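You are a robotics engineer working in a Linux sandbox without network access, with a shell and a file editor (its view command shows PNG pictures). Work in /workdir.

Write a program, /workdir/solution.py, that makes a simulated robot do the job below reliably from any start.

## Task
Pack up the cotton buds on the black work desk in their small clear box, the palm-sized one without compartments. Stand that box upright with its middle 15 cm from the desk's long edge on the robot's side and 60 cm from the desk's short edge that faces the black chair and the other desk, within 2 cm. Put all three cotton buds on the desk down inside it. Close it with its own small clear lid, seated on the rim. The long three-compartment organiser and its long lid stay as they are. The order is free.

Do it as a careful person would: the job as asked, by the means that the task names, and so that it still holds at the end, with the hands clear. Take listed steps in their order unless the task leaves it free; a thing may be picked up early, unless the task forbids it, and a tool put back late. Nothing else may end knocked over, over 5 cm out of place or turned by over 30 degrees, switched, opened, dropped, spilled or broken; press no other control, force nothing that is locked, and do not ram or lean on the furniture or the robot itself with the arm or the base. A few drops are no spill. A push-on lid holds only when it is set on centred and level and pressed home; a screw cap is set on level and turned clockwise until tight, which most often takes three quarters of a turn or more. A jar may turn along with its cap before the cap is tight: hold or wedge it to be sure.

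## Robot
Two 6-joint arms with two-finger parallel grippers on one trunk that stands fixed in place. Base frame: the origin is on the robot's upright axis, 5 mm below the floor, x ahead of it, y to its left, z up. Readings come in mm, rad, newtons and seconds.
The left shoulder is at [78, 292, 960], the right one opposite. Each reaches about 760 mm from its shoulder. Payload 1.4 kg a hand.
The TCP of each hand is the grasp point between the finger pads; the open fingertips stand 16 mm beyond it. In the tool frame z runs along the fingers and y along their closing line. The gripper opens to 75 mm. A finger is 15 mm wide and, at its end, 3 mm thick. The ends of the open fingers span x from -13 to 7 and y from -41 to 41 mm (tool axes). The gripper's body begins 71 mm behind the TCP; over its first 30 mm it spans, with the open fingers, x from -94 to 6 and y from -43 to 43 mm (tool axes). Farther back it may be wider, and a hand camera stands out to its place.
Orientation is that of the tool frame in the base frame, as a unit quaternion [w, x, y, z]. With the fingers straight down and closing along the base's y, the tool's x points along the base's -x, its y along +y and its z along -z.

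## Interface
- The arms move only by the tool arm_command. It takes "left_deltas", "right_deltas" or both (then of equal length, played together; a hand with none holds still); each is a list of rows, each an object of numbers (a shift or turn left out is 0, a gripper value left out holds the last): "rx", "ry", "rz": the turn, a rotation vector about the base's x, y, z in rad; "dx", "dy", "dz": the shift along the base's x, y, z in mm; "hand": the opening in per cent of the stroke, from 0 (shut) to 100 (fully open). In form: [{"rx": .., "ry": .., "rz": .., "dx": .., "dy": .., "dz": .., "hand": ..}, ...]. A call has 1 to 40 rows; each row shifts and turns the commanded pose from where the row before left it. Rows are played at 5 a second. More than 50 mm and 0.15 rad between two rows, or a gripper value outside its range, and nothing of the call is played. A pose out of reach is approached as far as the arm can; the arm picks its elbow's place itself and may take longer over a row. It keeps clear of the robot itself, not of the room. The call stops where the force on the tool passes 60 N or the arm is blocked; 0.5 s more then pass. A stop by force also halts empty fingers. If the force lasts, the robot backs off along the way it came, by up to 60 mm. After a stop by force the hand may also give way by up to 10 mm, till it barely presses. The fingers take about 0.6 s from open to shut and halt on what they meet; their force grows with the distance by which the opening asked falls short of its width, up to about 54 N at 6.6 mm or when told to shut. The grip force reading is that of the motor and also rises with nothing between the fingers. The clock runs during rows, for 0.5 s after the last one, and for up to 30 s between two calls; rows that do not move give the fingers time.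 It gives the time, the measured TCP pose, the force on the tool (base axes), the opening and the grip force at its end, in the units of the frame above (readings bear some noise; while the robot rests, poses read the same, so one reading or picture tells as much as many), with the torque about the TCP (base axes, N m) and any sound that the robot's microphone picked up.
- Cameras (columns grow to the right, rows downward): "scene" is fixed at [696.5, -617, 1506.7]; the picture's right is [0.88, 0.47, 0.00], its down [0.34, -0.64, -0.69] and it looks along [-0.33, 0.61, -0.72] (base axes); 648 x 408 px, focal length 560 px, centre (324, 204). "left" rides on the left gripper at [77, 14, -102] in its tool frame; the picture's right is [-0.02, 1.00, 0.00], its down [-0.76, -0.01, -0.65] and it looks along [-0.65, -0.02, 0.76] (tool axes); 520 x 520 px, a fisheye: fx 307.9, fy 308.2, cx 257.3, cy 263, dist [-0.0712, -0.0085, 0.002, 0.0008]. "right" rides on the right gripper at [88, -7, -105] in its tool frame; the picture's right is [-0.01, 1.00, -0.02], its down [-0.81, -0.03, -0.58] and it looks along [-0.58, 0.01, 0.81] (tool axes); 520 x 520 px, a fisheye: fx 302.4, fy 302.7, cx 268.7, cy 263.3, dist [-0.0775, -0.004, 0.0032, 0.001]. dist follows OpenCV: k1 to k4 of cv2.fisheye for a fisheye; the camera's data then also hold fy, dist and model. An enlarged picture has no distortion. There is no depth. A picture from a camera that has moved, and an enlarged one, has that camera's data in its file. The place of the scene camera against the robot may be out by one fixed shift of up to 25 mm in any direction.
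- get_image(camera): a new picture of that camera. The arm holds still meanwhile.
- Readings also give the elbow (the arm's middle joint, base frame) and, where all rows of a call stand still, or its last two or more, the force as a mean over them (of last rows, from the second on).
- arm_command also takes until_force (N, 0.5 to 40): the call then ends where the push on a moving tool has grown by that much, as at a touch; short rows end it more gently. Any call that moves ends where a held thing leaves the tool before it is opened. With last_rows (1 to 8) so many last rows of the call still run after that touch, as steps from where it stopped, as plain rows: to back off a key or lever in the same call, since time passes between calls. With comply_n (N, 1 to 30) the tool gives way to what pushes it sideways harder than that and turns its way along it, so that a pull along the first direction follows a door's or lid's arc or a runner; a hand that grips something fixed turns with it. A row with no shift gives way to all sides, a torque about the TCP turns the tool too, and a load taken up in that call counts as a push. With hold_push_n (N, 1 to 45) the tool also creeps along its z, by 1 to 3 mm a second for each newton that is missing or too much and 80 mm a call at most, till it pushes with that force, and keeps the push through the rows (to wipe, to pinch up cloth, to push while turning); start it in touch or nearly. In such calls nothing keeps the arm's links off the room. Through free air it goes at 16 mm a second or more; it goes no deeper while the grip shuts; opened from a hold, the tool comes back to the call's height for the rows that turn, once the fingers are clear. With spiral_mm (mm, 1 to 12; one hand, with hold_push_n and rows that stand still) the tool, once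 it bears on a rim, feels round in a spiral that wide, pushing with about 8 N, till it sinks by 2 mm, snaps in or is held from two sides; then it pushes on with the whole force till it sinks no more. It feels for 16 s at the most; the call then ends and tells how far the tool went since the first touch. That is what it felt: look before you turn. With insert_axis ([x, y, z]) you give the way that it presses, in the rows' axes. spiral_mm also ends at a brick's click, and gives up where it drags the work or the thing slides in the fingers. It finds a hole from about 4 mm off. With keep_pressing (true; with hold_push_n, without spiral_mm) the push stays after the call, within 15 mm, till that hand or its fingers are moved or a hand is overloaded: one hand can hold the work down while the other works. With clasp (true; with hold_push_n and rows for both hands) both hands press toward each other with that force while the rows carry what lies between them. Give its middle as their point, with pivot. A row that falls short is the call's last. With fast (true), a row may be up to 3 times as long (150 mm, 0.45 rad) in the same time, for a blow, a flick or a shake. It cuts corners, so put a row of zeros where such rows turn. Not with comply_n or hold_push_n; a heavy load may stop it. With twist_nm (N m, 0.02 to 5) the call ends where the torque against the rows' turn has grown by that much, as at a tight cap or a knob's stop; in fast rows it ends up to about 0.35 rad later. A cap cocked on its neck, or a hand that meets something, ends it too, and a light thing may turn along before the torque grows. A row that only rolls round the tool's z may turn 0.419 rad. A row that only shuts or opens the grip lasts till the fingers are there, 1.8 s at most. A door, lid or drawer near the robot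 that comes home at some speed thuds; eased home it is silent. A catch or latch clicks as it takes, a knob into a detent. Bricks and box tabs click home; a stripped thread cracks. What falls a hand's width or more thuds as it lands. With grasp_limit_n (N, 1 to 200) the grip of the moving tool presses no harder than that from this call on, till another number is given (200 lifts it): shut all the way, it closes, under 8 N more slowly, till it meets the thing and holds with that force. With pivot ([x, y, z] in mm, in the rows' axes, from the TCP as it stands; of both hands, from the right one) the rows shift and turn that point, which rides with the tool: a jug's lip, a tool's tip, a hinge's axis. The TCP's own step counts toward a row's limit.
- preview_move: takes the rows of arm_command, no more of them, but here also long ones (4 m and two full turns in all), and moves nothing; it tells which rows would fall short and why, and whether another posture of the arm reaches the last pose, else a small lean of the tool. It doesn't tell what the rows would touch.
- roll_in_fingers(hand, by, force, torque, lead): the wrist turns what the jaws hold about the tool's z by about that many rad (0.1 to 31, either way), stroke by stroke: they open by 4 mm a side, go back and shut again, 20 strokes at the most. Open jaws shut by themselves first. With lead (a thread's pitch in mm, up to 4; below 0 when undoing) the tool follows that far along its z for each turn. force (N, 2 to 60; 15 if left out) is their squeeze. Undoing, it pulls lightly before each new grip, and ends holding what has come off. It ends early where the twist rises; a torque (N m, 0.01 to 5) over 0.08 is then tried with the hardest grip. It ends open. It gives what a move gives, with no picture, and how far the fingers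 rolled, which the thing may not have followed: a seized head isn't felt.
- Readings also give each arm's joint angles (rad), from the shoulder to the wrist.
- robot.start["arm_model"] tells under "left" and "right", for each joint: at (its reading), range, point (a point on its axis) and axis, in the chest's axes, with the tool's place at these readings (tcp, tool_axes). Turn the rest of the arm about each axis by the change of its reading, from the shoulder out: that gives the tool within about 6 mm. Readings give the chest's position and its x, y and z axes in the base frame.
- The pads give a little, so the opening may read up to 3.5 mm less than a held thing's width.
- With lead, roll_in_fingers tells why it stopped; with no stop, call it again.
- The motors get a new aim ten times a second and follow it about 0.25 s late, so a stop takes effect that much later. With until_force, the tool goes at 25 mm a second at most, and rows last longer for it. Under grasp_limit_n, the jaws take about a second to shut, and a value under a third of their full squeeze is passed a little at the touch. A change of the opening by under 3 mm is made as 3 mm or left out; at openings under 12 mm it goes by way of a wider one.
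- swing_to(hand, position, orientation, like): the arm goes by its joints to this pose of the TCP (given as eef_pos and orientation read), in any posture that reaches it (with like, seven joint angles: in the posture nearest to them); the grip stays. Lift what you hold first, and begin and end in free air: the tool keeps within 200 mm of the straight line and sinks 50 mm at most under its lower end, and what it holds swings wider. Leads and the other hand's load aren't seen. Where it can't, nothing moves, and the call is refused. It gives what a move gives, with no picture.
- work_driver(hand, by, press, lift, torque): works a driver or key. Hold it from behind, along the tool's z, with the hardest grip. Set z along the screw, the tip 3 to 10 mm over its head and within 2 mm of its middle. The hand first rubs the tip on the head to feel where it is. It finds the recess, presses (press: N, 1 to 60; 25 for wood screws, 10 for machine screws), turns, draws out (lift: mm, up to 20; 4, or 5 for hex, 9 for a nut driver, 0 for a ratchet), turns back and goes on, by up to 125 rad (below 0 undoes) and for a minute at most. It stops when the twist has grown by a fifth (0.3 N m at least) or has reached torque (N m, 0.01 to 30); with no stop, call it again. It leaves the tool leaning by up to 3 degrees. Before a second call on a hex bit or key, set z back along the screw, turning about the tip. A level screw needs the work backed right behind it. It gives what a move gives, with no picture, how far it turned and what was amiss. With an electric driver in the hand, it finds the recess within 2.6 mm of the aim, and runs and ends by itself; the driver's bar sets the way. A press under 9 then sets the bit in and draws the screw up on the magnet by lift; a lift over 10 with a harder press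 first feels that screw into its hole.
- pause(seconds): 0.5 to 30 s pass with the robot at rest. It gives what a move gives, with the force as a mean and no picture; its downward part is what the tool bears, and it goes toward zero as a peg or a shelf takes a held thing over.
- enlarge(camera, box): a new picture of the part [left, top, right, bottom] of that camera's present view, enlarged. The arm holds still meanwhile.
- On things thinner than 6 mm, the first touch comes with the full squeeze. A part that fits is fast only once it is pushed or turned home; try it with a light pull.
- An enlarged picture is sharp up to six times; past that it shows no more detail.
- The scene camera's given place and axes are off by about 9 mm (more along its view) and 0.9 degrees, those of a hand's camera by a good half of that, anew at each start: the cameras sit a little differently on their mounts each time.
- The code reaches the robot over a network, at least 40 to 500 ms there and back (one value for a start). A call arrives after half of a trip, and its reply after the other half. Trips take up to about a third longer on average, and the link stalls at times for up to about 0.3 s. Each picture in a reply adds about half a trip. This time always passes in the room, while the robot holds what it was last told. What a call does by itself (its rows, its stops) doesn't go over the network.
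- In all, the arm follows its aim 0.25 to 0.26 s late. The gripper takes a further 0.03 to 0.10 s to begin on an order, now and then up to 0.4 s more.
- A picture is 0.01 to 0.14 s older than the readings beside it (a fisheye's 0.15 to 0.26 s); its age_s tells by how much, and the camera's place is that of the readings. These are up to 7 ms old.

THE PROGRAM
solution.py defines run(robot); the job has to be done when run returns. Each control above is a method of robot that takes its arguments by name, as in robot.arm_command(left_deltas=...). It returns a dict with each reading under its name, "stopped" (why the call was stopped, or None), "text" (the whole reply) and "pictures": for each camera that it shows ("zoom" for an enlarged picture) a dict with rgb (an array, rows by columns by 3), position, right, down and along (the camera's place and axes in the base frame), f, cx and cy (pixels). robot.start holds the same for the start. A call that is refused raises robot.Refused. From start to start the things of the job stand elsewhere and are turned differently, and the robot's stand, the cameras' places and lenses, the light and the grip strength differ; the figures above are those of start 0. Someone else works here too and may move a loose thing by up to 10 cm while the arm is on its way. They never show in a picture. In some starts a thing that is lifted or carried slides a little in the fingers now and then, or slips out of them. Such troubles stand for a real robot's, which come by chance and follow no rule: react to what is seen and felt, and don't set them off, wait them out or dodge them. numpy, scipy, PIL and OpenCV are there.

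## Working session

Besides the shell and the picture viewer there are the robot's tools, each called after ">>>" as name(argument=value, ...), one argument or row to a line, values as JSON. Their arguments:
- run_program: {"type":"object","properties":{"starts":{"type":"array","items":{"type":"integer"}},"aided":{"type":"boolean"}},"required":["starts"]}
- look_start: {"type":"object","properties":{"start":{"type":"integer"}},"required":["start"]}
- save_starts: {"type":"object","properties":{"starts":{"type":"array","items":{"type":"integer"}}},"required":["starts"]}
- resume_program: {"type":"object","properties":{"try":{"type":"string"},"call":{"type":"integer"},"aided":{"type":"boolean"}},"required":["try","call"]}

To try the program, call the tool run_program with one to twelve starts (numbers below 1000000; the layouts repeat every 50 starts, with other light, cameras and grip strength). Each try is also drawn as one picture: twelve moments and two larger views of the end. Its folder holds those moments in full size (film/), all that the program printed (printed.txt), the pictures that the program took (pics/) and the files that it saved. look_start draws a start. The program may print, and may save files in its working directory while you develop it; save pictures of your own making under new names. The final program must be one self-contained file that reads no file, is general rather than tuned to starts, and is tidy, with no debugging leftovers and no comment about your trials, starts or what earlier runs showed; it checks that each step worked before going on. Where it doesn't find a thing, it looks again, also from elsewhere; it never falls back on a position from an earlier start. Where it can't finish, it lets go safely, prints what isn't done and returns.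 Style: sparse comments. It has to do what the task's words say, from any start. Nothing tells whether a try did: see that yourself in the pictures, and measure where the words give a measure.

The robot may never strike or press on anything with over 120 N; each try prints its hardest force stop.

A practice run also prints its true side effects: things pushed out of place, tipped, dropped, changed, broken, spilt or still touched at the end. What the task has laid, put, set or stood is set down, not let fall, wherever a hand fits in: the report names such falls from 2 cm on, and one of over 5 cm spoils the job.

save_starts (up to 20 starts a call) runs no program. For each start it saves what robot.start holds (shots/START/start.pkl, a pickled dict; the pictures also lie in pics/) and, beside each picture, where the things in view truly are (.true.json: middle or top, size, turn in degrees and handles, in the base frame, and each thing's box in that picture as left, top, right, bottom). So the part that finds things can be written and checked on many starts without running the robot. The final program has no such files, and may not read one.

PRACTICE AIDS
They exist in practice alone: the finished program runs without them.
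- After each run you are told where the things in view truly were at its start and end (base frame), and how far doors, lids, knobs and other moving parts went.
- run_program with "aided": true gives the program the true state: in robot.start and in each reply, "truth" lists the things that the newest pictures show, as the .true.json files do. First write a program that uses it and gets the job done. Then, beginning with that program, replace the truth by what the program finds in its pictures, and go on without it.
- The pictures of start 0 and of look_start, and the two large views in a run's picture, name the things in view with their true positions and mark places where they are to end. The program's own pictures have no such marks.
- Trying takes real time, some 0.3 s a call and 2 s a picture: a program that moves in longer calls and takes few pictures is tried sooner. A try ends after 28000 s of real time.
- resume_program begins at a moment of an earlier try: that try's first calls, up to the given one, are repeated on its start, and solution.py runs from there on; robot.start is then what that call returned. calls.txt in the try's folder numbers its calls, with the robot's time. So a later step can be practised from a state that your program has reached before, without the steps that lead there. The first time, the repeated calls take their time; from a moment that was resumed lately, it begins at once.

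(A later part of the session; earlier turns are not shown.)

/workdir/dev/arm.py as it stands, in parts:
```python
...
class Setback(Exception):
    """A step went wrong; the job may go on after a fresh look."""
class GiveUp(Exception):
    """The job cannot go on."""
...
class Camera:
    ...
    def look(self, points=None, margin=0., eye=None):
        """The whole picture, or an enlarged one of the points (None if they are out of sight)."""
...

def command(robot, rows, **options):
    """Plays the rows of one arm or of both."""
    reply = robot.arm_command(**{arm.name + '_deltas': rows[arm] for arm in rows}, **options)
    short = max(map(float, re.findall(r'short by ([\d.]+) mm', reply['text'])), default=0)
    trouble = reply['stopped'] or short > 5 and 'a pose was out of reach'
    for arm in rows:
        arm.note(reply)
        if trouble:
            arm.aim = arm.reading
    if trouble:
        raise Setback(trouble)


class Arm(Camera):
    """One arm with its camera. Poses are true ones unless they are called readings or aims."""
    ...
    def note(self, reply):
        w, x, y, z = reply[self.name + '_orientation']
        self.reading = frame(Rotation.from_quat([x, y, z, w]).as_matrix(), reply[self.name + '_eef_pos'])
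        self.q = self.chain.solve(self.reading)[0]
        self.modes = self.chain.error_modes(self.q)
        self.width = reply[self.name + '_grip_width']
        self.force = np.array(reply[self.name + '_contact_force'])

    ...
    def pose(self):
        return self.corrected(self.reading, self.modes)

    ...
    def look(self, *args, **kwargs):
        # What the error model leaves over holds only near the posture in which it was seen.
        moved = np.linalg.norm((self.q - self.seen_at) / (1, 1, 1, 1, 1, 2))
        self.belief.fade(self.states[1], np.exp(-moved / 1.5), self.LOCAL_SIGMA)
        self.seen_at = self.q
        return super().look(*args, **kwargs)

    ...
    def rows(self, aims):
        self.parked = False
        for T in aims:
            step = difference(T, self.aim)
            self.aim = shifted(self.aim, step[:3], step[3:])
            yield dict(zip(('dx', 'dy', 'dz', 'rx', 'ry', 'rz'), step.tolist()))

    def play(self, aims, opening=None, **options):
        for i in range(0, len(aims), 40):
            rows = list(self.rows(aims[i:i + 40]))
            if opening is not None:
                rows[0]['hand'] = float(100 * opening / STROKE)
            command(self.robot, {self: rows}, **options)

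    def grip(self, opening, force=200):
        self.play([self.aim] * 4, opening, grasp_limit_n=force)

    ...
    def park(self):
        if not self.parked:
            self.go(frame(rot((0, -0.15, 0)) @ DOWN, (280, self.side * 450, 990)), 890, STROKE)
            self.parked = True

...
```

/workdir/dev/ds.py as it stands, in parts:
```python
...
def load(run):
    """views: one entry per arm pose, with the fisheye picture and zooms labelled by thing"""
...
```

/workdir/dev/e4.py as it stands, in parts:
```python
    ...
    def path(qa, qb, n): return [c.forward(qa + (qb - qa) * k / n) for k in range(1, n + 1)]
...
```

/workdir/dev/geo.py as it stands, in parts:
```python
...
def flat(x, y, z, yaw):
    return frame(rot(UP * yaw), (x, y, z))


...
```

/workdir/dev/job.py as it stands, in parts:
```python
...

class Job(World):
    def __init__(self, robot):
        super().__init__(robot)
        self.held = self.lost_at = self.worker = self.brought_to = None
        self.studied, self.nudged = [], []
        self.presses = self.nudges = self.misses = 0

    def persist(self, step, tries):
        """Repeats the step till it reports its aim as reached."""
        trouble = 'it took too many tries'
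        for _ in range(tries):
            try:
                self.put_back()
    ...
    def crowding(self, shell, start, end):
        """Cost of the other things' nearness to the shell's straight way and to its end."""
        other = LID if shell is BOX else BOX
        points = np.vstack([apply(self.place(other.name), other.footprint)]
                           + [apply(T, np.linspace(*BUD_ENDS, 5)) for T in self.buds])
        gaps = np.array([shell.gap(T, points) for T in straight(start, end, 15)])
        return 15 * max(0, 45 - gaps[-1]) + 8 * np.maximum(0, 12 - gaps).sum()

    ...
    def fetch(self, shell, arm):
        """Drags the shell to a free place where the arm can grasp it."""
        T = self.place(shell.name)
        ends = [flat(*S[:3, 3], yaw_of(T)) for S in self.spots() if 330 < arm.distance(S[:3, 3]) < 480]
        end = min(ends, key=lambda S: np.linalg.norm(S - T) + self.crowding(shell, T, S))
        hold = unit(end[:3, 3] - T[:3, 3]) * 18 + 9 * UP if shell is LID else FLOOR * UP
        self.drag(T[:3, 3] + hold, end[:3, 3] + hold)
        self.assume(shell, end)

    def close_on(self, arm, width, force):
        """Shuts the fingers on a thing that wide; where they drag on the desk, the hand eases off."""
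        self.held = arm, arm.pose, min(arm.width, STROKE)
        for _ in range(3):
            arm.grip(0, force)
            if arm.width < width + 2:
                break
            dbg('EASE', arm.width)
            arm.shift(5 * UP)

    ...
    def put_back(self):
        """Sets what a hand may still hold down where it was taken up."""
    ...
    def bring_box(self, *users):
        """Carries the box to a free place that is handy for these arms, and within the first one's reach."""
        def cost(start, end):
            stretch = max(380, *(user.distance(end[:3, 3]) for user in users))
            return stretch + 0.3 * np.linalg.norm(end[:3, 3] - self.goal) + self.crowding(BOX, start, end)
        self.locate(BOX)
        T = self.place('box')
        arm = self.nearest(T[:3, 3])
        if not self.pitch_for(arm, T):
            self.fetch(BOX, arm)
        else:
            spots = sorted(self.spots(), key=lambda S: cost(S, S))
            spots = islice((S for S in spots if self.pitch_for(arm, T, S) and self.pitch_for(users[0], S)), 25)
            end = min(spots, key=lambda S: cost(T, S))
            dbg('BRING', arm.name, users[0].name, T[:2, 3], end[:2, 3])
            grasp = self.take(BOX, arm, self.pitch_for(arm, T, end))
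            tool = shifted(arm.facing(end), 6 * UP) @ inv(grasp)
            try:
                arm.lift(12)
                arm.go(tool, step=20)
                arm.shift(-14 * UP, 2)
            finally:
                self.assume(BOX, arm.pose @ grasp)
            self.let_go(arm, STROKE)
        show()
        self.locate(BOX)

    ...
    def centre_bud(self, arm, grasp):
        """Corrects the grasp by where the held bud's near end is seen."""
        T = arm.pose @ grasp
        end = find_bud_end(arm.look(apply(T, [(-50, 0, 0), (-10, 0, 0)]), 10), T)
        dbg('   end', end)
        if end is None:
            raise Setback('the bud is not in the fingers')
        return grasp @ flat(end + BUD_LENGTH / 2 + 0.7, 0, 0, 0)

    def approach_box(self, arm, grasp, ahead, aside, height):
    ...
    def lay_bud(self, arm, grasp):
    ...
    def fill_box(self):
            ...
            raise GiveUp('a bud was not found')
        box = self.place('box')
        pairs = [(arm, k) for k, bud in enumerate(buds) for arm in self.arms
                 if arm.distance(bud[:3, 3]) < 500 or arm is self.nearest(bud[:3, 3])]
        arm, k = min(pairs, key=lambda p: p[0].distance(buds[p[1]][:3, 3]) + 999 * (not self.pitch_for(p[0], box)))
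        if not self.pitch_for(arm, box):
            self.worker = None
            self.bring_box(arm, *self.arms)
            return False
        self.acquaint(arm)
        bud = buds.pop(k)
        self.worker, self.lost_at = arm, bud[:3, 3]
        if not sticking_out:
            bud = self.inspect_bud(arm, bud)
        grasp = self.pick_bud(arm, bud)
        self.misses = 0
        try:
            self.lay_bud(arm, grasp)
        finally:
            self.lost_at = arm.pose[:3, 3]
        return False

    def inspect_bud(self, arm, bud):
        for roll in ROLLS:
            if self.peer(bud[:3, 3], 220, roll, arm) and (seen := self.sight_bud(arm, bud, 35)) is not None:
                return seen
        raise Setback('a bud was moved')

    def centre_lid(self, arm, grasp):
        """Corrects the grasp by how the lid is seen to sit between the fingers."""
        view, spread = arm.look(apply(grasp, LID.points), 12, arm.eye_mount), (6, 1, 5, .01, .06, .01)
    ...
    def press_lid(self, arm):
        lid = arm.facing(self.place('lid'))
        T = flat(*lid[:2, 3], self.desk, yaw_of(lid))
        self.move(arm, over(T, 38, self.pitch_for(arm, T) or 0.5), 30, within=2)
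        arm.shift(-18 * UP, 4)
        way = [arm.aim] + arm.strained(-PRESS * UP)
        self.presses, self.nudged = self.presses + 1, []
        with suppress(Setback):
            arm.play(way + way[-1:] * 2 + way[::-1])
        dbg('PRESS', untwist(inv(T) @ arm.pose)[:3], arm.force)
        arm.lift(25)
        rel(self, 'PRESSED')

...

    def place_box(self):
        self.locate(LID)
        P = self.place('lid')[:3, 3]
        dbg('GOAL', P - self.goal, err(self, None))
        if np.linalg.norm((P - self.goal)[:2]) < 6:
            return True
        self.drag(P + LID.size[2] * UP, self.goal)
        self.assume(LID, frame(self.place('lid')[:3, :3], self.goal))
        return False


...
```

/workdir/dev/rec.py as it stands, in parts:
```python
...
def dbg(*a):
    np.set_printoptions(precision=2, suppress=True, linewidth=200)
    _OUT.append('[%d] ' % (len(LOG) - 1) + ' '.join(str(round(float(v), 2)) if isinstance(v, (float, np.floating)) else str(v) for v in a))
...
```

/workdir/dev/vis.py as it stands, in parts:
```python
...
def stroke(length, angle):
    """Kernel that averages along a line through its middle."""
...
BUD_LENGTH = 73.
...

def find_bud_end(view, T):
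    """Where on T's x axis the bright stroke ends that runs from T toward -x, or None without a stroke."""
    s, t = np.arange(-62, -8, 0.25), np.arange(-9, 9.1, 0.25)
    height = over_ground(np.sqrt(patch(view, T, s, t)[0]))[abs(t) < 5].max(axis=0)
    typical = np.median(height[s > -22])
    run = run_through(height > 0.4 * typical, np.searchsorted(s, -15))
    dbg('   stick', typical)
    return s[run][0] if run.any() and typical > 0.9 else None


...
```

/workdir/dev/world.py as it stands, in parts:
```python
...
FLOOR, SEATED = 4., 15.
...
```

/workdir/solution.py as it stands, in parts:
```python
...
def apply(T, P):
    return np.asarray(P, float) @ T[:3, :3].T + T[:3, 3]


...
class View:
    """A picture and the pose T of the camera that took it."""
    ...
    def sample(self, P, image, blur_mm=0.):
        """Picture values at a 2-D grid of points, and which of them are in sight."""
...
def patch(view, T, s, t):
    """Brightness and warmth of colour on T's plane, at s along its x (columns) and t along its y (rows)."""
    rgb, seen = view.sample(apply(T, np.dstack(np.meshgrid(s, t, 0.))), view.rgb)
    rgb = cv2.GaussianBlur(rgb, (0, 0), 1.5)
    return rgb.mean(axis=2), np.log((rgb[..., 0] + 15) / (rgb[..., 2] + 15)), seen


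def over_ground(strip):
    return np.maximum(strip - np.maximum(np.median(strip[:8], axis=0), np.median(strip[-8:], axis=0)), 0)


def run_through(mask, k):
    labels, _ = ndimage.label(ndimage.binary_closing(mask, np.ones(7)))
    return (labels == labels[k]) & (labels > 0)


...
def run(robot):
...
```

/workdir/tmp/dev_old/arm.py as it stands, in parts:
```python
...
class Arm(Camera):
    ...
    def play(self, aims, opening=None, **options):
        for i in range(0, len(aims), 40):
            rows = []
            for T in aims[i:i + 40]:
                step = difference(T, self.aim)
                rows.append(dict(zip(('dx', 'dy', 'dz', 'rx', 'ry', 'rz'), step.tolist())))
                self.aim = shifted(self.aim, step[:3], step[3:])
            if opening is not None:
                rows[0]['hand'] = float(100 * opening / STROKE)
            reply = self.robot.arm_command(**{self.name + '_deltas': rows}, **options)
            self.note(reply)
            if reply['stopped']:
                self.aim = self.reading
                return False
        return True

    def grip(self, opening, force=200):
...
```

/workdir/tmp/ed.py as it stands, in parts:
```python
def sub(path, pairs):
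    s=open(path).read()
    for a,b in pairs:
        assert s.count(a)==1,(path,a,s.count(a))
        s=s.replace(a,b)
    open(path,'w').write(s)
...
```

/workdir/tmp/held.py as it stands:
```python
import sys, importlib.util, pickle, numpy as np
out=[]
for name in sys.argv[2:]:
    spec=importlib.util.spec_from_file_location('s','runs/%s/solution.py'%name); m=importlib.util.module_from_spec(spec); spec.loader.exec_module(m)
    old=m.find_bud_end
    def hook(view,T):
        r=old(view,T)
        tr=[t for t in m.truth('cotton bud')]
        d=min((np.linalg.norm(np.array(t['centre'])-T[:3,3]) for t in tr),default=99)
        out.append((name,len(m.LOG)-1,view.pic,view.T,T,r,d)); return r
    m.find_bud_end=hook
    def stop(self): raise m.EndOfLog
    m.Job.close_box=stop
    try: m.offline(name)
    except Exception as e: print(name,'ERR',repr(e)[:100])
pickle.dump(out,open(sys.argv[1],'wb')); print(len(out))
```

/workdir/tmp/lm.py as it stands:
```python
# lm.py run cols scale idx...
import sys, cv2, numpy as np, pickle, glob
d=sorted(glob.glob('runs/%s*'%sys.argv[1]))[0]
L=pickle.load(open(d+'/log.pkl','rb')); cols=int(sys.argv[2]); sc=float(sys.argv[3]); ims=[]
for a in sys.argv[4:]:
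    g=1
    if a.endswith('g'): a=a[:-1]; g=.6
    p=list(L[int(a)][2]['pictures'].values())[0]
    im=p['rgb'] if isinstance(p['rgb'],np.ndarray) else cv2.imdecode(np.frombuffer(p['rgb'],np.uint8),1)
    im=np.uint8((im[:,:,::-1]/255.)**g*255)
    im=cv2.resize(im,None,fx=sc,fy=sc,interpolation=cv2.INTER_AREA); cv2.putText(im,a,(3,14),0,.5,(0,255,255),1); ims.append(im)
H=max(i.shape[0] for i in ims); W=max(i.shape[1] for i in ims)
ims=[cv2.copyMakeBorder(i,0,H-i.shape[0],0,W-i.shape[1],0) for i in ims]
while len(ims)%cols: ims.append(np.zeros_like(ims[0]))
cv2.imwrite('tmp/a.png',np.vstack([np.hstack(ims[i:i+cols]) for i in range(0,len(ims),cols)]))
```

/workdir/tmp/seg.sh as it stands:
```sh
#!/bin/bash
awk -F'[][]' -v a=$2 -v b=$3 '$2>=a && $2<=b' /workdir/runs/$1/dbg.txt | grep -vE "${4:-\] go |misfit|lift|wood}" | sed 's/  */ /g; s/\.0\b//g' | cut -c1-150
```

```bash
cd /workdir && sleep 25; cat tmp/h1.txt; free -m; ps aux | grep held.py | head -3; ls -la tmp/held*; ls -la runs/036_start2/log.pkl
```

```text
52
               total        used        free      shared  buff/cache   available
Mem:            3984         347        3592          13         269        3637
Swap:              0           0           0
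agent     4964  0.0  0.0   4320  2684 ?        S    10:45   0:00 grep held.py
-rw-r--r-- 1 agent agent     2094 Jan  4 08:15 tmp/held.pkl
-rw-r--r-- 1 agent agent      728 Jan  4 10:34 tmp/held.py
-rw-r--r-- 1 agent agent 42221710 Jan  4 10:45 tmp/held_a.pkl
-rw-r--r-- 1 agent agent 94364554 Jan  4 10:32 runs/036_start2/log.pkl
```

```bash
cd /workdir && cat > tmp/held2.py <<'E'
import sys,pickle,numpy as np,cv2
sys.path.insert(0,'.')
import solution as m
D=pickle.load(open('tmp/held_a.pkl','rb')); ims=[]
for name,i,pic,VT,T,r,d in D:
    view=m.View(pic,VT)
    s, t = np.arange(-62, -8, 0.25), np.arange(-9, 9.1, 0.25)
    grey,warm,_=m.patch(view,T,s,t)
    res=[]
    for strip in (np.sqrt(grey),warm):
        h=m.over_ground(strip)[abs(t)<5].max(axis=0); ty=np.median(h[s>-22]); run=m.run_through(h>0.4*ty,np.searchsorted(s,-15))
        res+=[round(float(ty),2),s[run][0] if run.any() else None]
    print(name,i,r,round(d),*res)
    rgb,_=view.sample(m.apply(T,np.dstack(np.meshgrid(s,t,0.))),view.rgb); ims.append(np.uint8(rgb[...,::-1]))
while len(ims)%6: ims.append(ims[0]*0)
cv2.imwrite('tmp/a.png',np.vstack([np.hstack(ims[i:i+6]) for i in range(0,len(ims),6)]))
E
python3 tmp/held2.py
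```

```text
036_start2 73 -39.5 7 5.8 -39.5 0.31 -26.25
036_start2 76 -37.25 3 4.82 -37.25 0.3 -23.75
036_start2 119 -37.0 2 6.38 -37.0 0.31 -23.75
036_start2 122 -37.25 4 4.3 -37.25 0.3 -23.75
036_start2 138 None 7 0.15 -16.25 0.28 -42.25
036_start2 175 -39.75 5 2.79 -39.75 0.33 -25.75
036_start2 178 -37.25 3 4.52 -37.25 0.3 -23.25
036_start4 59 -38.5 2 5.98 -38.5 0.23 -25.0
036_start4 62 -37.25 1 5.61 -37.25 0.28 -24.0
036_start4 105 -37.75 2 5.62 -37.75 0.27 -24.75
036_start4 108 -37.25 2 5.52 -37.25 0.28 -24.0
036_start4 126 -41.75 4 4.09 -41.75 0.31 -27.5
036_start4 129 -37.0 4 3.41 -37.0 0.28 -22.75
036_start8 53 -40.0 4 7.13 -40.0 0.29 -26.75
036_start8 56 -37.25 4 7.85 -37.25 0.27 -23.75
036_start8 119 -39.0 3 7.1 -39.0 0.27 -25.5
036_start8 122 -37.25 3 7.12 -37.25 0.28 -23.75
036_start8 172 -41.5 3 4.87 -41.5 0.22 -27.75
036_start8 175 -37.25 5 6.29 -37.25 0.29 -23.5
036_start9 79 -40.75 4 7.02 -40.75 0.25 -27.0
036_start9 82 -37.0 1 7.14 -37.0 0.26 -23.25
036_start9 126 -37.0 4 3.69 -37.0 0.23 -23.5
036_start9 129 -37.25 4 6.87 -37.25 0.29 -23.5
036_start9 145 -37.25 3 4.84 -37.25 0.23 -23.5
036_start9 148 -37.0 4 6.89 -37.0 0.29 -23.5
036_start14 59 -40.25 4 4.79 -40.25 0.3 -26.25
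036_start14 62 -37.0 5 5.82 -37.0 0.27 -23.25
036_start14 107 -40.75 6 4.19 -40.75 0.3 -26.75
036_start14 110 -37.0 4 5.03 -37.0 0.28 -23.25
036_start14 127 -38.5 4 4.07 -38.5 0.27 -24.5
036_start14 130 -37.5 5 3.42 -37.5 0.28 -23.25
023_start27 86 -38.5 5 4.93 -38.5 0.0 None
023_start27 89 -37.25 5 6.49 -37.25 0.26 -23.5
023_start27 136 -37.5 22 7.62 -37.5 0.26 -37.25
023_start27 139 -37.5 4 5.97 -37.5 0.26 -33.5
023_start27 156 None 21 0.13 -42.0 0.31 -29.75
023_start27 195 -38.25 27 4.45 -38.25 0.27 -24.25
023_start27 198 -37.25 5 5.72 -37.25 0.26 -23.25
023_start1 70 -39.0 2 3.52 -39.0 0.24 -25.5
023_start1 73 -37.0 4 5.51 -37.0 0.25 -23.75
023_start1 116 -38.0 4 5.16 -38.0 0.28 -24.25
023_start1 119 -37.25 3 4.45 -37.25 0.29 -23.5
023_start1 137 -38.75 1 1.68 -38.75 0.22 -24.5
023_start1 140 -37.5 3 4.0 -37.5 0.29 -23.25
020_start0 53 -39.5 2 5.84 -39.5 0.26 -25.5
020_start0 56 -36.75 3 6.8 -36.75 0.3 -23.0
020_start0 98 -38.75 2 5.62 -38.75 0.27 -25.5
020_start0 101 -36.75 1 6.56 -36.75 0.3 -24.0
020_start0 117 -44.0 19 3.03 -44.0 0.26 -33.0
020_start0 120 None 43 0.32 -19.25 0.01 -25.75
020_start0 148 -38.75 4 1.33 -38.75 0.26 -25.25
020_start0 151 -37.0 2 6.55 -37.0 0.29 -24.0
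```

View /workdir/tmp/a.png

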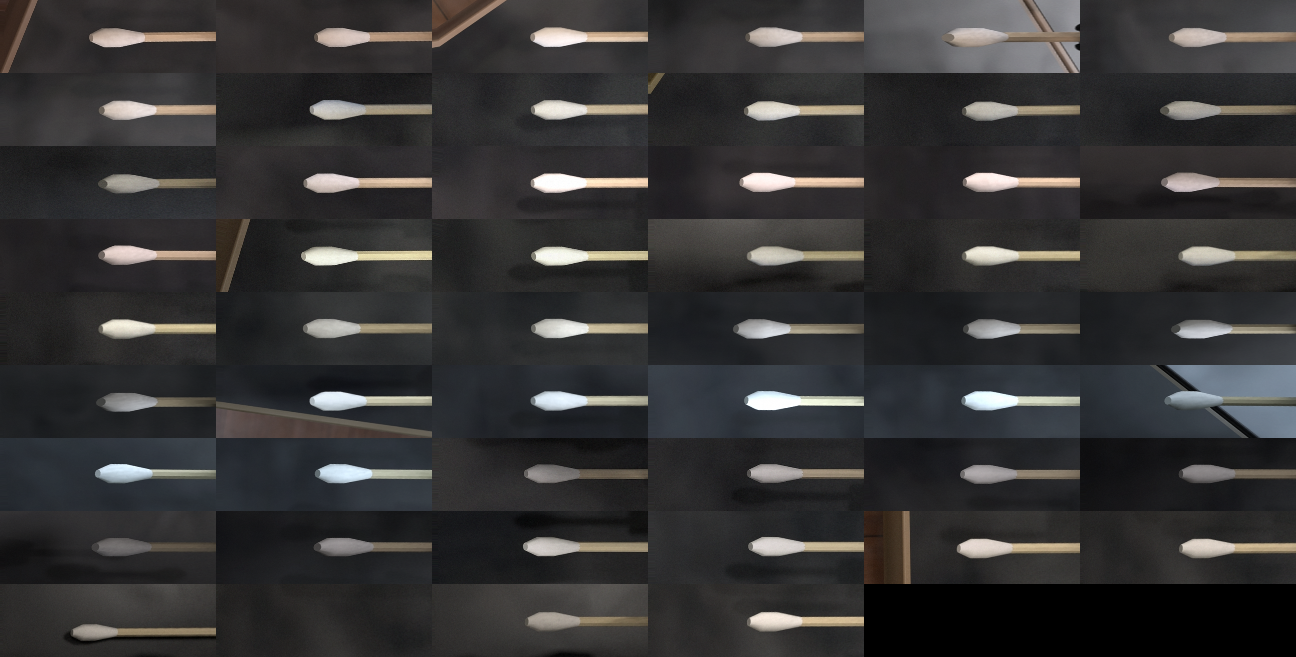

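```bash
cd /workdir && cat tmp/ed.py && cp dev/job.py tmp/job_036.py && python3 - <<'E'
import sys; sys.path.insert(0,'tmp')
from ed import *
sub('dev/vis.py',[('''    """Where on T's x axis the bright stroke ends that runs from T toward -x, or None without a stroke."""
    s, t = np.arange(-62, -8, 0.25), np.arange(-9, 9.1, 0.25)
    height = over_ground(np.sqrt(patch(view, T, s, t)[0]))[abs(t) < 5].max(axis=0)
''','''    """How far along T's x a bud's near end lies from where it would at T: 0 if only its wooden stick
    stands out from the ground, None without a bud."""
    s, t = np.arange(-62, -8, 0.25), np.arange(-9, 9.1, 0.25)
    grey, warmth, _ = patch(view, T, s, t)
    height, wood = (over_ground(strip)[abs(t) < 5].max(axis=0) for strip in (np.sqrt(grey), warmth))
'''),
('''    return s[run][0] if run.any() and typical > 0.9 else None
''','''    if run.any() and typical > 0.9:
        return s[run][0] + BUD_LENGTH / 2 + 0.7
    return 0. if np.median(wood[s > -22]) > 0.12 else None
'''),('def find_bud_end(','def bud_offset(')])
sub('dev/job.py',[('''        end = find_bud_end(arm.look(apply(T, [(-50, 0, 0), (-10, 0, 0)]), 10), T)
        dbg('   end', end)
        if end is None:
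            raise Setback('the bud is not in the fingers')
        return grasp @ flat(end + BUD_LENGTH / 2 + 0.7, 0, 0, 0)
''','''        offset = bud_offset(arm.look(apply(T, [(-50, 0, 0), (-10, 0, 0)]), 10), T)
        dbg('   end', offset)
        if offset is None or offset < -4 and arm.width < 0.3:
            raise Setback('the bud is not in the fingers')
        return grasp @ flat(offset, 0, 0, 0)
'''),
('''            arm.grip(0, force)
            if arm.width < width + 2:''','''            with suppress(Setback):
                arm.grip(0, force)
            if arm.width < width + 2:'''),
('''        self.misses = 0
        try:
            self.lay_bud(arm, grasp)
        finally:
            self.lost_at = arm.pose[:3, 3]
        return False
''','''        try:
            self.lay_bud(arm, grasp)
        finally:
            self.lost_at = arm.pose[:3, 3]
        self.misses = 0
        return False
'''),
('''        P = self.place('lid')[:3, 3]
        dbg('GOAL\'''','''        if self.lid_rest[2, 3] < SEATED - 3:
            self.persist(self.close_box, 16)
        P = self.place('lid')[:3, 3]
        dbg('GOAL\''''),
('''    def place_box(self):
''','''    def place_box(self):
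        """Slides the closed box toward its goal; true once it is seen to stand there."""
'''),
('''        return False


def run(robot):
    job = Job(robot)
    try:
        job.persist(job.survey, 3)
        job.persist(job.fill_box, 12)
        job.persist(job.close_box, 16)
        job.persist(job.place_box, 5)
    except GiveUp as reason:
        print('Not done:', reason)
    job.put_back()
    for arm in job.arms:
        arm.park()
''','''        return False

    def retire(self):
        for step in (self.put_back, self.left.park, self.right.park):
            for _ in range(3):
                with suppress(Setback):
                    step()


def run(robot):
    job = Job(robot)
    steps = [(job.survey, 4, 'finding the box, its lid and its place'), (job.fill_box, 16, 'putting the buds in'),
             (job.close_box, 16, 'closing the box'), (job.place_box, 6, 'standing the box at its place')]
    try:
        while steps:
            job.persist(*steps[0][:2])
            steps.pop(0)
    except (GiveUp, robot.Refused) as reason:
        print(f'Stopped, as {reason}. Not done:', '; '.join(name for *_, name in steps))
    finally:
        job.retire()
'''),
('''        end = min(ends, key=lambda S: np.linalg.norm(S - T) + self.crowding(shell, T, S))
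''','''        end = best_place(ends, lambda S: np.linalg.norm(S - T) + self.crowding(shell, T, S))
'''),
('''            end = min(spots, key=lambda S: cost(T, S))
''','''            end = best_place(spots, lambda S: cost(T, S))
'''),
('''class Job(World):
''','''def best_place(places, cost):
    place = min(places, key=cost, default=None)
    if place is None:
        raise GiveUp('there is no free place within reach')
    return place


class Job(World):
''')])
sub('dev/arm.py',[('''def command(robot, rows, **options):
    """Plays the rows of one arm or of both."""
    reply = robot.arm_command(**{arm.name + '_deltas': rows[arm] for arm in rows}, **options)
    short = max(map(float, re.findall(r'short by ([\\d.]+) mm', reply['text'])), default=0)
    trouble = reply['stopped'] or short > 5 and 'a pose was out of reach'
    for arm in rows:
        arm.note(reply)
        if trouble:
            arm.aim = arm.reading
    if trouble:
        raise Setback(trouble)


''',''),
('''            command(self.robot, {self: rows}, **options)
''','''            reply = self.robot.arm_command(**{self.name + '_deltas': rows}, **options)
            self.note(reply)
            shortfall = max(map(float, re.findall(r'short by ([\\d.]+) mm', reply['text'])), default=0)
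            if reply['stopped'] or shortfall > 5:
                self.aim = self.reading
                raise Setback(reply['stopped'] or 'a pose was out of reach')
''')])
E
./build.sh x.py job.py; bash tmp/seg.sh 036_start8 128 153 'fit |\] go |misfit|lift|wood|TRUE' | cut -c1-250; grep REACH runs/036_start8/dbg.txt | cut -c1-300; python3 tmp/pz.py 036_start8 130 138
```

```text
def sub(path, pairs):
    s=open(path).read()
    for a,b in pairs:
        assert s.count(a)==1,(path,a,s.count(a))
        s=s.replace(a,b)
    open(path,'w').write(s)
def swap(path,a,b,new):
    s=open(path).read(); i=s.index(a); j=s.index(b,i) if b else len(s); open(path,'w').write(s[:i]+new+s[j:])
[129] see left box 0.9 [ 2.71 -2.77] [ 0.11 -0.41 0.09]
[130] PACKED [np.True_, np.True_] [array([-1.1 , 8.85, 0. ]), array([ 0.1 , -11.25, 0. ])]
[132] bud left 1 (np.float64(74.75), np.float32(1.7442869), np.float32(0.13574885), np.float32(4.2541566)) [-0.94 3.91]
[132] PICK left 0.65 [17.19 -0. -0. ]
[134] bud left 0.94 (np.float64(80.5), np.float32(1.7600598), np.float32(0.16010435), np.float32(4.6156783)) [ 7.89 -2.77]
[136] REACH left hand out of reach, approached as far as the arm can: row 8 (row 8: the arm is stretched; short by 7 mm and 0 rad)
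[136] SETBACK a pose was out of reach
[138] see left box 0.9 [ 1.29 -1.57] [-0.52 0.18 -0.01]
[139] PACKED [np.True_, np.True_] [array([ -0.05, -10.95, 0. ]), array([-1.25, 9.15, 0. ])]
[141] budcand 0.55 [679.5 152.5]
[142] bud left 1 (np.float64(74.25), np.float32(1.8868442), np.float32(0.15443808), np.float32(4.494972)) [-4.05 3.34]
[144] bud left 1 (np.float64(74.5), np.float32(1.8341392), np.float32(0.13650617), np.float32(4.237255)) [-4.03 3.01]
[144] DRAG left 0.6 1.4 [693.81 158.13] [620.66 146.93]
[148] miss [-20.69 -3.75 0.37] [6.7 0.9 0.1]
[149] miss [-3.29 -0.65 0.57] [ 5.2 0. -0.1]
[150] miss [ 0.41 -0.15 -0.03] [ 6.4 -0.7 0.8]
[153] SETBACK a bud lay out of reach
[136] REACH left hand out of reach, approached as far as the arm can: row 8 (row 8: the arm is stretched; short by 7.0 mm and 0.0 rad)
131 left 19 [202.3 185.8  66.6] [624.1 147.1 884.6] [ 8.4 -2.4  1.1] 74.9 []
133 left 20 [ 60.9  13.7 -75.7] [684.4 161.1 807.9] [ 7.6 -1.  -1.2] 21.6 []
135 left 12 [  9.8  -6.8 -25.6] [696.7 153.5 797.2] [-1.9 -0.1  1.7] 21.6 []
136 left 12 [ -2.5   0.8 -14.9] [692.5 156.1 797.1] [-3.7  0.7  2. ] 21.6 []
137 left 24 [-265.7 -198.9   37.1] [424.6 -44.  834.7] [-2.2  2.8  0.9] 74.9 []
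```

>>> run_program(
  starts=[50,53,11,12,13,16,17,18],
  aided=true,
)

```text
start 50: the program ran to its end; ended at 668 s after 264 calls; force stops 0; side effects: none; picture: runs/037_start50/film.png
truly, at the start (base frame, mm): cotton bud box middle [475.0, -127.0, 765.0], turned 4.0 degrees; work desk top [731.0, 139.0, 755.0], turned -87.0 degrees; cotton bud middle [407.0, 264.0, 757.0], turned -177.0 degrees; cotton bud middle [415.0, -27.0, 757.0], turned -77.0 degrees; cotton bud middle [514.0, 349.0, 757.0], turned 104.0 degrees; cotton bud box lid middle [588.0, -124.0, 760.0], turned -56.0 degrees; practice tile middle [598.0, 455.0, 760.0], turned 40.0 degrees
truly, at the end (base frame, mm): cotton bud box middle [529.0, 120.0, 765.0], turned -1.0 degrees; work desk top [731.0, 139.0, 755.0], turned -87.0 degrees; cotton bud middle [526.0, 104.0, 761.0], turned 179.0 degrees; cotton bud middle [526.0, 140.0, 761.0], turned -180.0 degrees; cotton bud middle [526.0, 118.0, 761.0], turned 179.0 degrees; cotton bud box lid middle [529.0, 120.0, 775.0], turned -1.0 degrees; practice tile middle [598.0, 455.0, 760.0], turned 40.0 degrees; sixty second key middle [669.0, 591.0, 845.0], slid to -0.0 (shut 0.0, open 2.0)
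truly, parts that move: sixty second key slides from 0 (shut) to 2 (open) mm: -0 at the start, -0 to -0 on the way, -0 at the end; thirty second key slides from 0 (shut) to 2 (open) mm: -0 at the start, -0 to -0 on the way, -0 at the end
VERDICT goal [ 3. -2.] buds 3 lid [ 0.  0. 10.] 0 setbacks 0 sets 1 presses 1

start 53: the program ran to its end; ended at 702 s after 243 calls; force stops 0; side effects: none; picture: runs/037_start53/film.png
truly, at the start (base frame, mm): cotton bud box middle [480.0, -187.0, 764.0], turned 9.0 degrees; work desk top [681.0, 107.0, 754.0], turned -84.0 degrees; cotton bud middle [376.0, 126.0, 756.0], turned 128.0 degrees; cotton bud middle [468.0, -70.0, 756.0], turned 62.0 degrees; cotton bud middle [546.0, 321.0, 756.0], turned -77.0 degrees; cotton bud box lid middle [659.0, -92.0, 758.0], turned 73.0 degrees
truly, at the end (base frame, mm): cotton bud box middle [478.0, 77.0, 764.0], turned 3.0 degrees; work desk top [681.0, 107.0, 754.0], turned -84.0 degrees; cotton bud middle [475.0, 57.0, 760.0], turned -179.0 degrees; cotton bud middle [473.0, 85.0, 760.0], turned 3.0 degrees; cotton bud middle [474.0, 65.0, 760.0], turned 3.0 degrees; cotton bud box lid middle [478.0, 78.0, 773.0], turned 3.0 degrees; sixty second key middle [596.0, 555.0, 844.0], slid to -0.0 (shut 0.0, open 2.0); practice tile middle [574.0, 434.0, 759.0], turned 4.0 degrees; thirty second key middle [588.0, 639.0, 844.0], slid to -0.0 (shut 0.0, open 2.0); nail lamp middle [626.0, 600.0, 798.0], turned -84.0 degrees
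truly, parts that move: sixty second key slides from 0 (shut) to 2 (open) mm: -0 at the start, -0 to -0 on the way, -0 at the end; thirty second key slides from 0 (shut) to 2 (open) mm: -0 at the start, -0 to -0 on the way, -0 at the end
VERDICT goal [ 1. -2.] buds 3 lid [0. 1. 9.] 0 setbacks 0 sets 1 presses 1

start 11: the program ran to its end; ended at 719 s after 277 calls; force stops 0; side effects: none; picture: runs/037_start11/film.png
truly, at the start (base frame, mm): cotton bud box middle [520.0, -109.0, 770.0], turned -4.0 degrees; work desk top [716.0, 99.0, 760.0], turned -88.0 degrees; cotton bud middle [403.0, 184.0, 762.0], turned 33.0 degrees; cotton bud middle [418.0, 4.0, 762.0], turned -152.0 degrees; cotton bud middle [473.0, 293.0, 762.0], turned 95.0 degrees; cotton bud box lid middle [632.0, 102.0, 764.0], turned 156.0 degrees; practice tile middle [624.0, 423.0, 765.0], turned 42.0 degrees
truly, at the end (base frame, mm): cotton bud box middle [517.0, 78.0, 770.0], turned 6.0 degrees; work desk top [716.0, 99.0, 760.0], turned -88.0 degrees; cotton bud middle [515.0, 73.0, 766.0], turned 6.0 degrees; cotton bud middle [512.0, 95.0, 766.0], turned -175.0 degrees; cotton bud middle [513.0, 81.0, 766.0], turned -174.0 degrees; cotton bud box lid middle [517.0, 78.0, 779.0], turned -174.0 degrees; practice tile middle [624.0, 423.0, 765.0], turned 42.0 degrees; sixty second key middle [662.0, 552.0, 850.0], slid to -0.0 (shut 0.0, open 2.0); thirty second key middle [659.0, 636.0, 850.0], slid to -0.0 (shut 0.0, open 2.0)
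truly, parts that move: sixty second key slides from 0 (shut) to 2 (open) mm: -0 at the start, -0 to -0 on the way, -0 at the end; thirty second key slides from 0 (shut) to 2 (open) mm: -0 at the start, -0 to -0 on the way, -0 at the end
VERDICT goal [ 7. -7.] buds 3 lid [0. 0. 9.] 0 setbacks 0 sets 1 presses 1

start 12: the program ran to its end; ended at 546 s after 214 calls; force stops 0; side effects: none; picture: runs/037_start12/film.png
truly, at the start (base frame, mm): cotton bud box middle [336.0, -239.0, 760.0], turned 3.0 degrees; work desk top [650.0, 59.0, 750.0], turned -89.0 degrees; cotton bud middle [342.0, 238.0, 752.0], turned -171.0 degrees; cotton bud middle [339.0, 61.0, 752.0], turned 43.0 degrees; cotton bud middle [421.0, 217.0, 752.0], turned 132.0 degrees; cotton bud box lid middle [538.0, -183.0, 754.0], turned -39.0 degrees; practice tile middle [556.0, 407.0, 755.0], turned -26.0 degrees
truly, at the end (base frame, mm): cotton bud box middle [442.0, 43.0, 760.0], turned -1.0 degrees; work desk top [650.0, 59.0, 750.0], turned -89.0 degrees; cotton bud middle [439.0, 21.0, 756.0], turned -179.0 degrees; cotton bud middle [438.0, 52.0, 756.0], turned -1.0 degrees; cotton bud middle [437.0, 41.0, 756.0], turned 180.0 degrees; cotton bud box lid middle [442.0, 44.0, 769.0], turned -1.0 degrees; sixty second key middle [600.0, 513.0, 840.0], slid to -0.0 (shut 0.0, open 2.0); practice tile middle [556.0, 407.0, 755.0], turned -26.0 degrees; thirty second key middle [598.0, 597.0, 840.0], slid to -0.0 (shut 0.0, open 2.0); nail lamp middle [633.0, 555.0, 795.0], turned -89.0 degrees
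truly, parts that move: sixty second key slides from 0 (shut) to 2 (open) mm: -0 at the start, -0 to -0 on the way, -0 at the end; thirty second key slides from 0 (shut) to 2 (open) mm: -0 at the start, -0 to -0 on the way, -0 at the end
VERDICT goal [-2. -6.] buds 3 lid [0. 1. 9.] 0 setbacks 0 sets 1 presses 1

start 13: the program ran to its end; ended at 530 s after 194 calls; force stops 0; side effects: none; picture: runs/037_start13/film.png
truly, at the start (base frame, mm): cotton bud box middle [376.0, -102.0, 759.0], turned 0.0 degrees; work desk top [660.0, 67.0, 749.0], turned -91.0 degrees; cotton bud middle [460.0, 134.0, 751.0], turned -8.0 degrees; cotton bud middle [363.0, 76.0, 751.0], turned -82.0 degrees; cotton bud middle [529.0, 320.0, 751.0], turned -154.0 degrees; cotton bud box lid middle [521.0, -116.0, 753.0], turned -32.0 degrees; practice tile middle [566.0, 402.0, 754.0], turned -25.0 degrees
truly, at the end (base frame, mm): cotton bud box middle [455.0, 65.0, 759.0], turned -6.0 degrees; work desk top [660.0, 67.0, 749.0], turned -91.0 degrees; cotton bud middle [449.0, 54.0, 755.0], turned -6.0 degrees; cotton bud middle [452.0, 78.0, 755.0], turned -3.0 degrees; cotton bud middle [450.0, 63.0, 755.0], turned 174.0 degrees; cotton bud box lid middle [455.0, 65.0, 769.0], turned -6.0 degrees; practice tile middle [566.0, 402.0, 754.0], turned -25.0 degrees; sixty second key middle [626.0, 522.0, 839.0], slid to -0.0 (shut 0.0, open 2.0); thirty second key middle [627.0, 606.0, 839.0], slid to -0.0 (shut 0.0, open 2.0); nail lamp middle [661.0, 563.0, 794.0], turned -91.0 degrees
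truly, parts that move: sixty second key slides from 0 (shut) to 2 (open) mm: -0 at the start, -0 to -0 on the way, -0 at the end; thirty second key slides from 0 (shut) to 2 (open) mm: -0 at the start, -0 to -0 on the way, -0 at the end
VERDICT goal [1. 1.] buds 3 lid [ 0.  0. 10.] 1 setbacks 0 sets 1 presses 1

start 16: the program ran to its end; ended at 549 s after 207 calls; force stops 0; side effects: none; picture: runs/037_start16/film.png
truly, at the start (base frame, mm): cotton bud box middle [462.0, -169.0, 769.0], turned -1.0 degrees; work desk top [697.0, 145.0, 759.0], turned -86.0 degrees; cotton bud middle [402.0, 329.0, 761.0], turned 38.0 degrees; cotton bud middle [376.0, 91.0, 761.0], turned -75.0 degrees; cotton bud middle [608.0, 137.0, 761.0], turned 154.0 degrees; cotton bud box lid middle [524.0, -73.0, 764.0], turned 94.0 degrees
truly, at the end (base frame, mm): cotton bud box middle [489.0, 118.0, 769.0], turned 0.0 degrees; work desk top [697.0, 145.0, 759.0], turned -86.0 degrees; cotton bud middle [486.0, 123.0, 765.0], turned 0.0 degrees; cotton bud middle [488.0, 95.0, 765.0], turned 0.0 degrees; cotton bud middle [485.0, 113.0, 765.0], turned 178.0 degrees; cotton bud box lid middle [489.0, 118.0, 779.0], turned 0.0 degrees; sixty second key middle [624.0, 595.0, 849.0], slid to -0.0 (shut 0.0, open 2.0); practice tile middle [612.0, 443.0, 764.0], turned -18.0 degrees; thirty second key middle [618.0, 679.0, 849.0], slid to -0.0 (shut 0.0, open 2.0)
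truly, parts that move: sixty second key slides from 0 (shut) to 2 (open) mm: -0 at the start, -0 to -0 on the way, -0 at the end; thirty second key slides from 0 (shut) to 2 (open) mm: -0 at the start, -0 to -0 on the way, -0 at the end
VERDICT goal [-3. -6.] buds 3 lid [ 0.  0. 10.] 0 setbacks 0 sets 1 presses 1

start 17: the program ran to its end; ended at 617 s after 224 calls; force stops 0; side effects: none; picture: runs/037_start17/film.png
truly, at the start (base frame, mm): cotton bud box middle [405.0, -206.0, 759.0], turned 1.0 degrees; work desk top [639.0, 141.0, 749.0], turned -84.0 degrees; cotton bud middle [408.0, 309.0, 751.0], turned -114.0 degrees; cotton bud middle [353.0, -100.0, 751.0], turned -76.0 degrees; cotton bud middle [559.0, 142.0, 751.0], turned -9.0 degrees; cotton bud box lid middle [589.0, 38.0, 753.0], turned 153.0 degrees; practice tile middle [606.0, 466.0, 754.0], turned 2.0 degrees; pink bead pouch middle [727.0, 73.0, 752.0]; sixty second key middle [551.0, 589.0, 839.0], slid to -0.0 (shut 0.0, open 2.0)
truly, at the end (base frame, mm): cotton bud box middle [436.0, 105.0, 759.0], turned 9.0 degrees; work desk top [639.0, 141.0, 749.0], turned -84.0 degrees; cotton bud middle [433.0, 97.0, 755.0], turned -169.0 degrees; cotton bud middle [429.0, 125.0, 755.0], turned -169.0 degrees; cotton bud middle [431.0, 111.0, 755.0], turned 8.0 degrees; cotton bud box lid middle [437.0, 105.0, 768.0], turned -171.0 degrees; sixty second key middle [551.0, 589.0, 839.0], slid to -0.0 (shut 0.0, open 2.0); thirty second key middle [543.0, 672.0, 839.0], slid to -0.0 (shut 0.0, open 2.0); nail lamp middle [581.0, 634.0, 794.0], turned -84.0 degrees; practice tile middle [606.0, 466.0, 754.0], turned 2.0 degrees
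truly, parts that move: sixty second key slides from 0 (shut) to 2 (open) mm: -0 at the start, -0 to -0 on the way, -0 at the end; thirty second key slides from 0 (shut) to 2 (open) mm: -0 at the start, -0 to -0 on the way, -0 at the end
VERDICT goal [ 1. -8.] buds 3 lid [1. 0. 9.] 0 setbacks 0 sets 1 presses 1

start 18: the program ran to its end; ended at 357 s after 155 calls; force stops 0; side effects: none; picture: runs/037_start18/film.png
truly, at the start (base frame, mm): cotton bud box middle [422.0, 20.0, 769.0], turned 8.0 degrees; work desk top [708.0, 151.0, 759.0], turned -86.0 degrees; cotton bud middle [408.0, 299.0, 761.0], turned 129.0 degrees; cotton bud middle [375.0, 103.0, 761.0], turned 116.0 degrees; cotton bud middle [541.0, 387.0, 761.0], turned 0.0 degrees; cotton bud box lid middle [485.0, -90.0, 764.0], turned 141.0 degrees; practice tile middle [636.0, 441.0, 764.0], turned 54.0 degrees
truly, at the end (base frame, mm): cotton bud box middle [422.0, 20.0, 769.0], turned 8.0 degrees; work desk top [708.0, 151.0, 759.0], turned -86.0 degrees; cotton bud middle [408.0, 299.0, 761.0], turned 129.0 degrees; cotton bud middle [375.0, 103.0, 761.0], turned 116.0 degrees; cotton bud middle [541.0, 387.0, 761.0], turned 0.0 degrees; cotton bud box lid middle [485.0, -90.0, 764.0], turned 141.0 degrees; sixty second key middle [635.0, 601.0, 849.0], slid to -0.0 (shut 0.0, open 2.0); practice tile middle [636.0, 441.0, 764.0], turned 54.0 degrees; thirty second key middle [629.0, 685.0, 849.0], slid to -0.0 (shut 0.0, open 2.0)
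truly, parts that move: sixty second key slides from 0 (shut) to 2 (open) mm: -0 at the start, -0 to -0 on the way, -0 at the end; thirty second key slides from 0 (shut) to 2 (open) mm: -0 at the start, -0 to -0 on the way, -0 at the end
Stopped, as the box was moved. Not done: putting the buds in; closing the box; standing the box at its place
VERDICT goal [ -81. -110.] buds 0 lid [  63. -110.   -5.] 0 setbacks 16 sets 0 presses 0
```

```bash
cd /workdir && grep -n SETBACK runs/037_start18/dbg.txt | head -3; bash tmp/seg.sh 037_start18 50 72 '\] go |misfit|lift|wood|TRUE' | cut -c1-120
```

```text
91:[48] SETBACK the box was moved
112:[55] SETBACK the box was moved
133:[62] SETBACK the box was moved
[50] fit 0.98 0.74
[50] fit 0 0.74
[50] see right box 0.74 [-0. 0.32] [-1.4 0.05 0.44]
[51] PACKED [] []
[53] fit 0.98 0.74
[53] fit 0 0.74
[53] see right box 0.74 [0.33 0.2 ] [-0.8 0.23 0.46]
[53] BRING right left [486.21 -91.46] [471.12 53.3 ]
[55] fit 0.65 0.53
[55] fit 0 0.53
[55] see right box NOT
[55] SETBACK the box was moved
[57] fit 0.98 0.73
[57] fit 0 0.73
[57] see right box 0.73 [0.1 0.02] [-0.91 -0.08 0.31]
[58] PACKED [] []
[60] fit 0.98 0.74
[60] fit 0 0.74
[60] see right box 0.74 [ 0.24 -0.14] [-0.14 -0.13 0.16]
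[60] BRING right left [486.18 -91.44] [471.08 53.37]
[62] fit 0.59 0.53
[62] fit 0 0.53
[62] see right box NOT
[62] SETBACK the box was moved
[64] fit 0.98 0.73
[64] fit 0 0.73
[64] see right box 0.73 [0.07 0.26] [-0.88 -0.03 0.22]
[65] PACKED [] []
[67] fit 0.98 0.73
[67] fit 0 0.73
[67] see right box 0.73 [-0.34 -0.03] [-1.76 0.21 0.12]
[67] BRING right left [485.83 -91.46] [470.87 53.53]
[69] fit 0.64 0.53
[69] fit 0 0.53
[69] see right box NOT
[69] SETBACK the box was moved
[71] fit 0.98 0.74
[71] fit 0 0.74
[71] see right box 0.74 [0.06 0.38] [-0.63 -0.04 0.22]
[72] PACKED [] []
```

```bash
cd /workdir && bash tmp/seg.sh 037_start18 10 48 '\] go |misfit|lift|wood|TRUE|tip|bud' | cut -c1-120; python3 - <<'E'
import pickle
L=pickle.load(open('/workdir/runs/037_start18/log.pkl','rb'))
print([(i,n) for i,(n,k,r) in enumerate(L[:45]) if n!='arm_command'])
E
```

```text
[15] cand scene box 0.98 [487.5 -92.5] 141
[17] fit 0.94 0.8
[17] fit 0 0.48
[17] see right box 0.8 [-7.71 4.67] [11.81 -0.93 -1.59]
[17] rim 0.13
[19] fit 0.98 0.77
[19] fit 0.31 0.38
[19] fit 0 0.77
[19] see right box 0.77 [-0.67 -0.26] [0.4 2.97 0.09]
[21] fit 0.98 0.62
[21] fit 0.29 0.38
[21] fit 0 0.62
[21] see right box 0.62 [ 2.07 -3.02] [-0.2 -0.91 4.98]
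[23] fit 0.96 0.54
[23] fit 0.3 0.21
[23] fit 0 0.54
[23] see right box 0.54 [-0.51 0.77] [ 0.44 -0.65 -5.75]
[25] fit 0.97 0.71
[25] fit 0 0.71
[25] see right box 0.71 [0.09 0.86] [-4.41 -2.71 -0.33]
[27] edge 0 True 1.03 goal err [ 2.3 -50.73]
[27] edge 1 True 1.15 goal err [ 3.95 -12.7 ]
[29] edge 1 True 0.11 goal err [ 4.71 -12.96]
[31] edge 0 True 0.55 goal err [ 2.04 -13.02]
[33] cand scene lid 0.98 [492.5 -92.5] 141
[35] fit 0.98 0.85
[35] fit 0 0.85
[35] see right lid 0.85 [-1.08 6.49] [ 0.48 -2.08 -0.03]
[35] fit 0.98 0.77
[35] fit 0 0.76
[35] rim 0
[37] fit 0.98 0.75
[37] fit 0.32 0.35
[37] fit 0 0.75
[37] see right box 0.75 [0.53 0.65] [-2.22 -0.27 0.58]
[38] PACKED [] []
[40] fit 0.97 0.74
[40] fit 0.39 0.35
[40] fit 0 0.27
[40] see scene box 0.74 [16.93 -0.06] [ 1.55 -2.5 -1.52]
[46] fit 0.98 0.75
[46] fit 0 0.75
[46] see right box 0.75 [0.1 0.09] [-1.2 0.12 0.65]
[46] BRING right left [486.16 -91.76] [471.04 52.96]
[48] fit 0.59 0.54
[48] fit 0 0.54
[48] see right box NOT
[48] SETBACK the box was moved
[(0, 'start'), (3, 'enlarge'), (4, 'enlarge'), (6, 'enlarge'), (10, 'enlarge'), (11, 'enlarge'), (13, 'enlarge'), (15, 'get_image'), (17, 'enlarge'), (19, 'enlarge'), (21, 'enlarge'), (23, 'enlarge'), (25, 'enlarge'), (27, 'get_image'), (29, 'get_image'), (31, 'get_image'), (33, 'get_image'), (35, 'enlarge'), (37, 'enlarge'), (38, 'enlarge'), (40, 'enlarge'), (41, 'get_image'), (42, 'enlarge'), (43, 'enlarge'), (44, 'enlarge')]
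```

```bash
cd /workdir && python3 tmp/lm.py 037_start18 3 0.75 15 17g 35g
```

```text
(no output)
```

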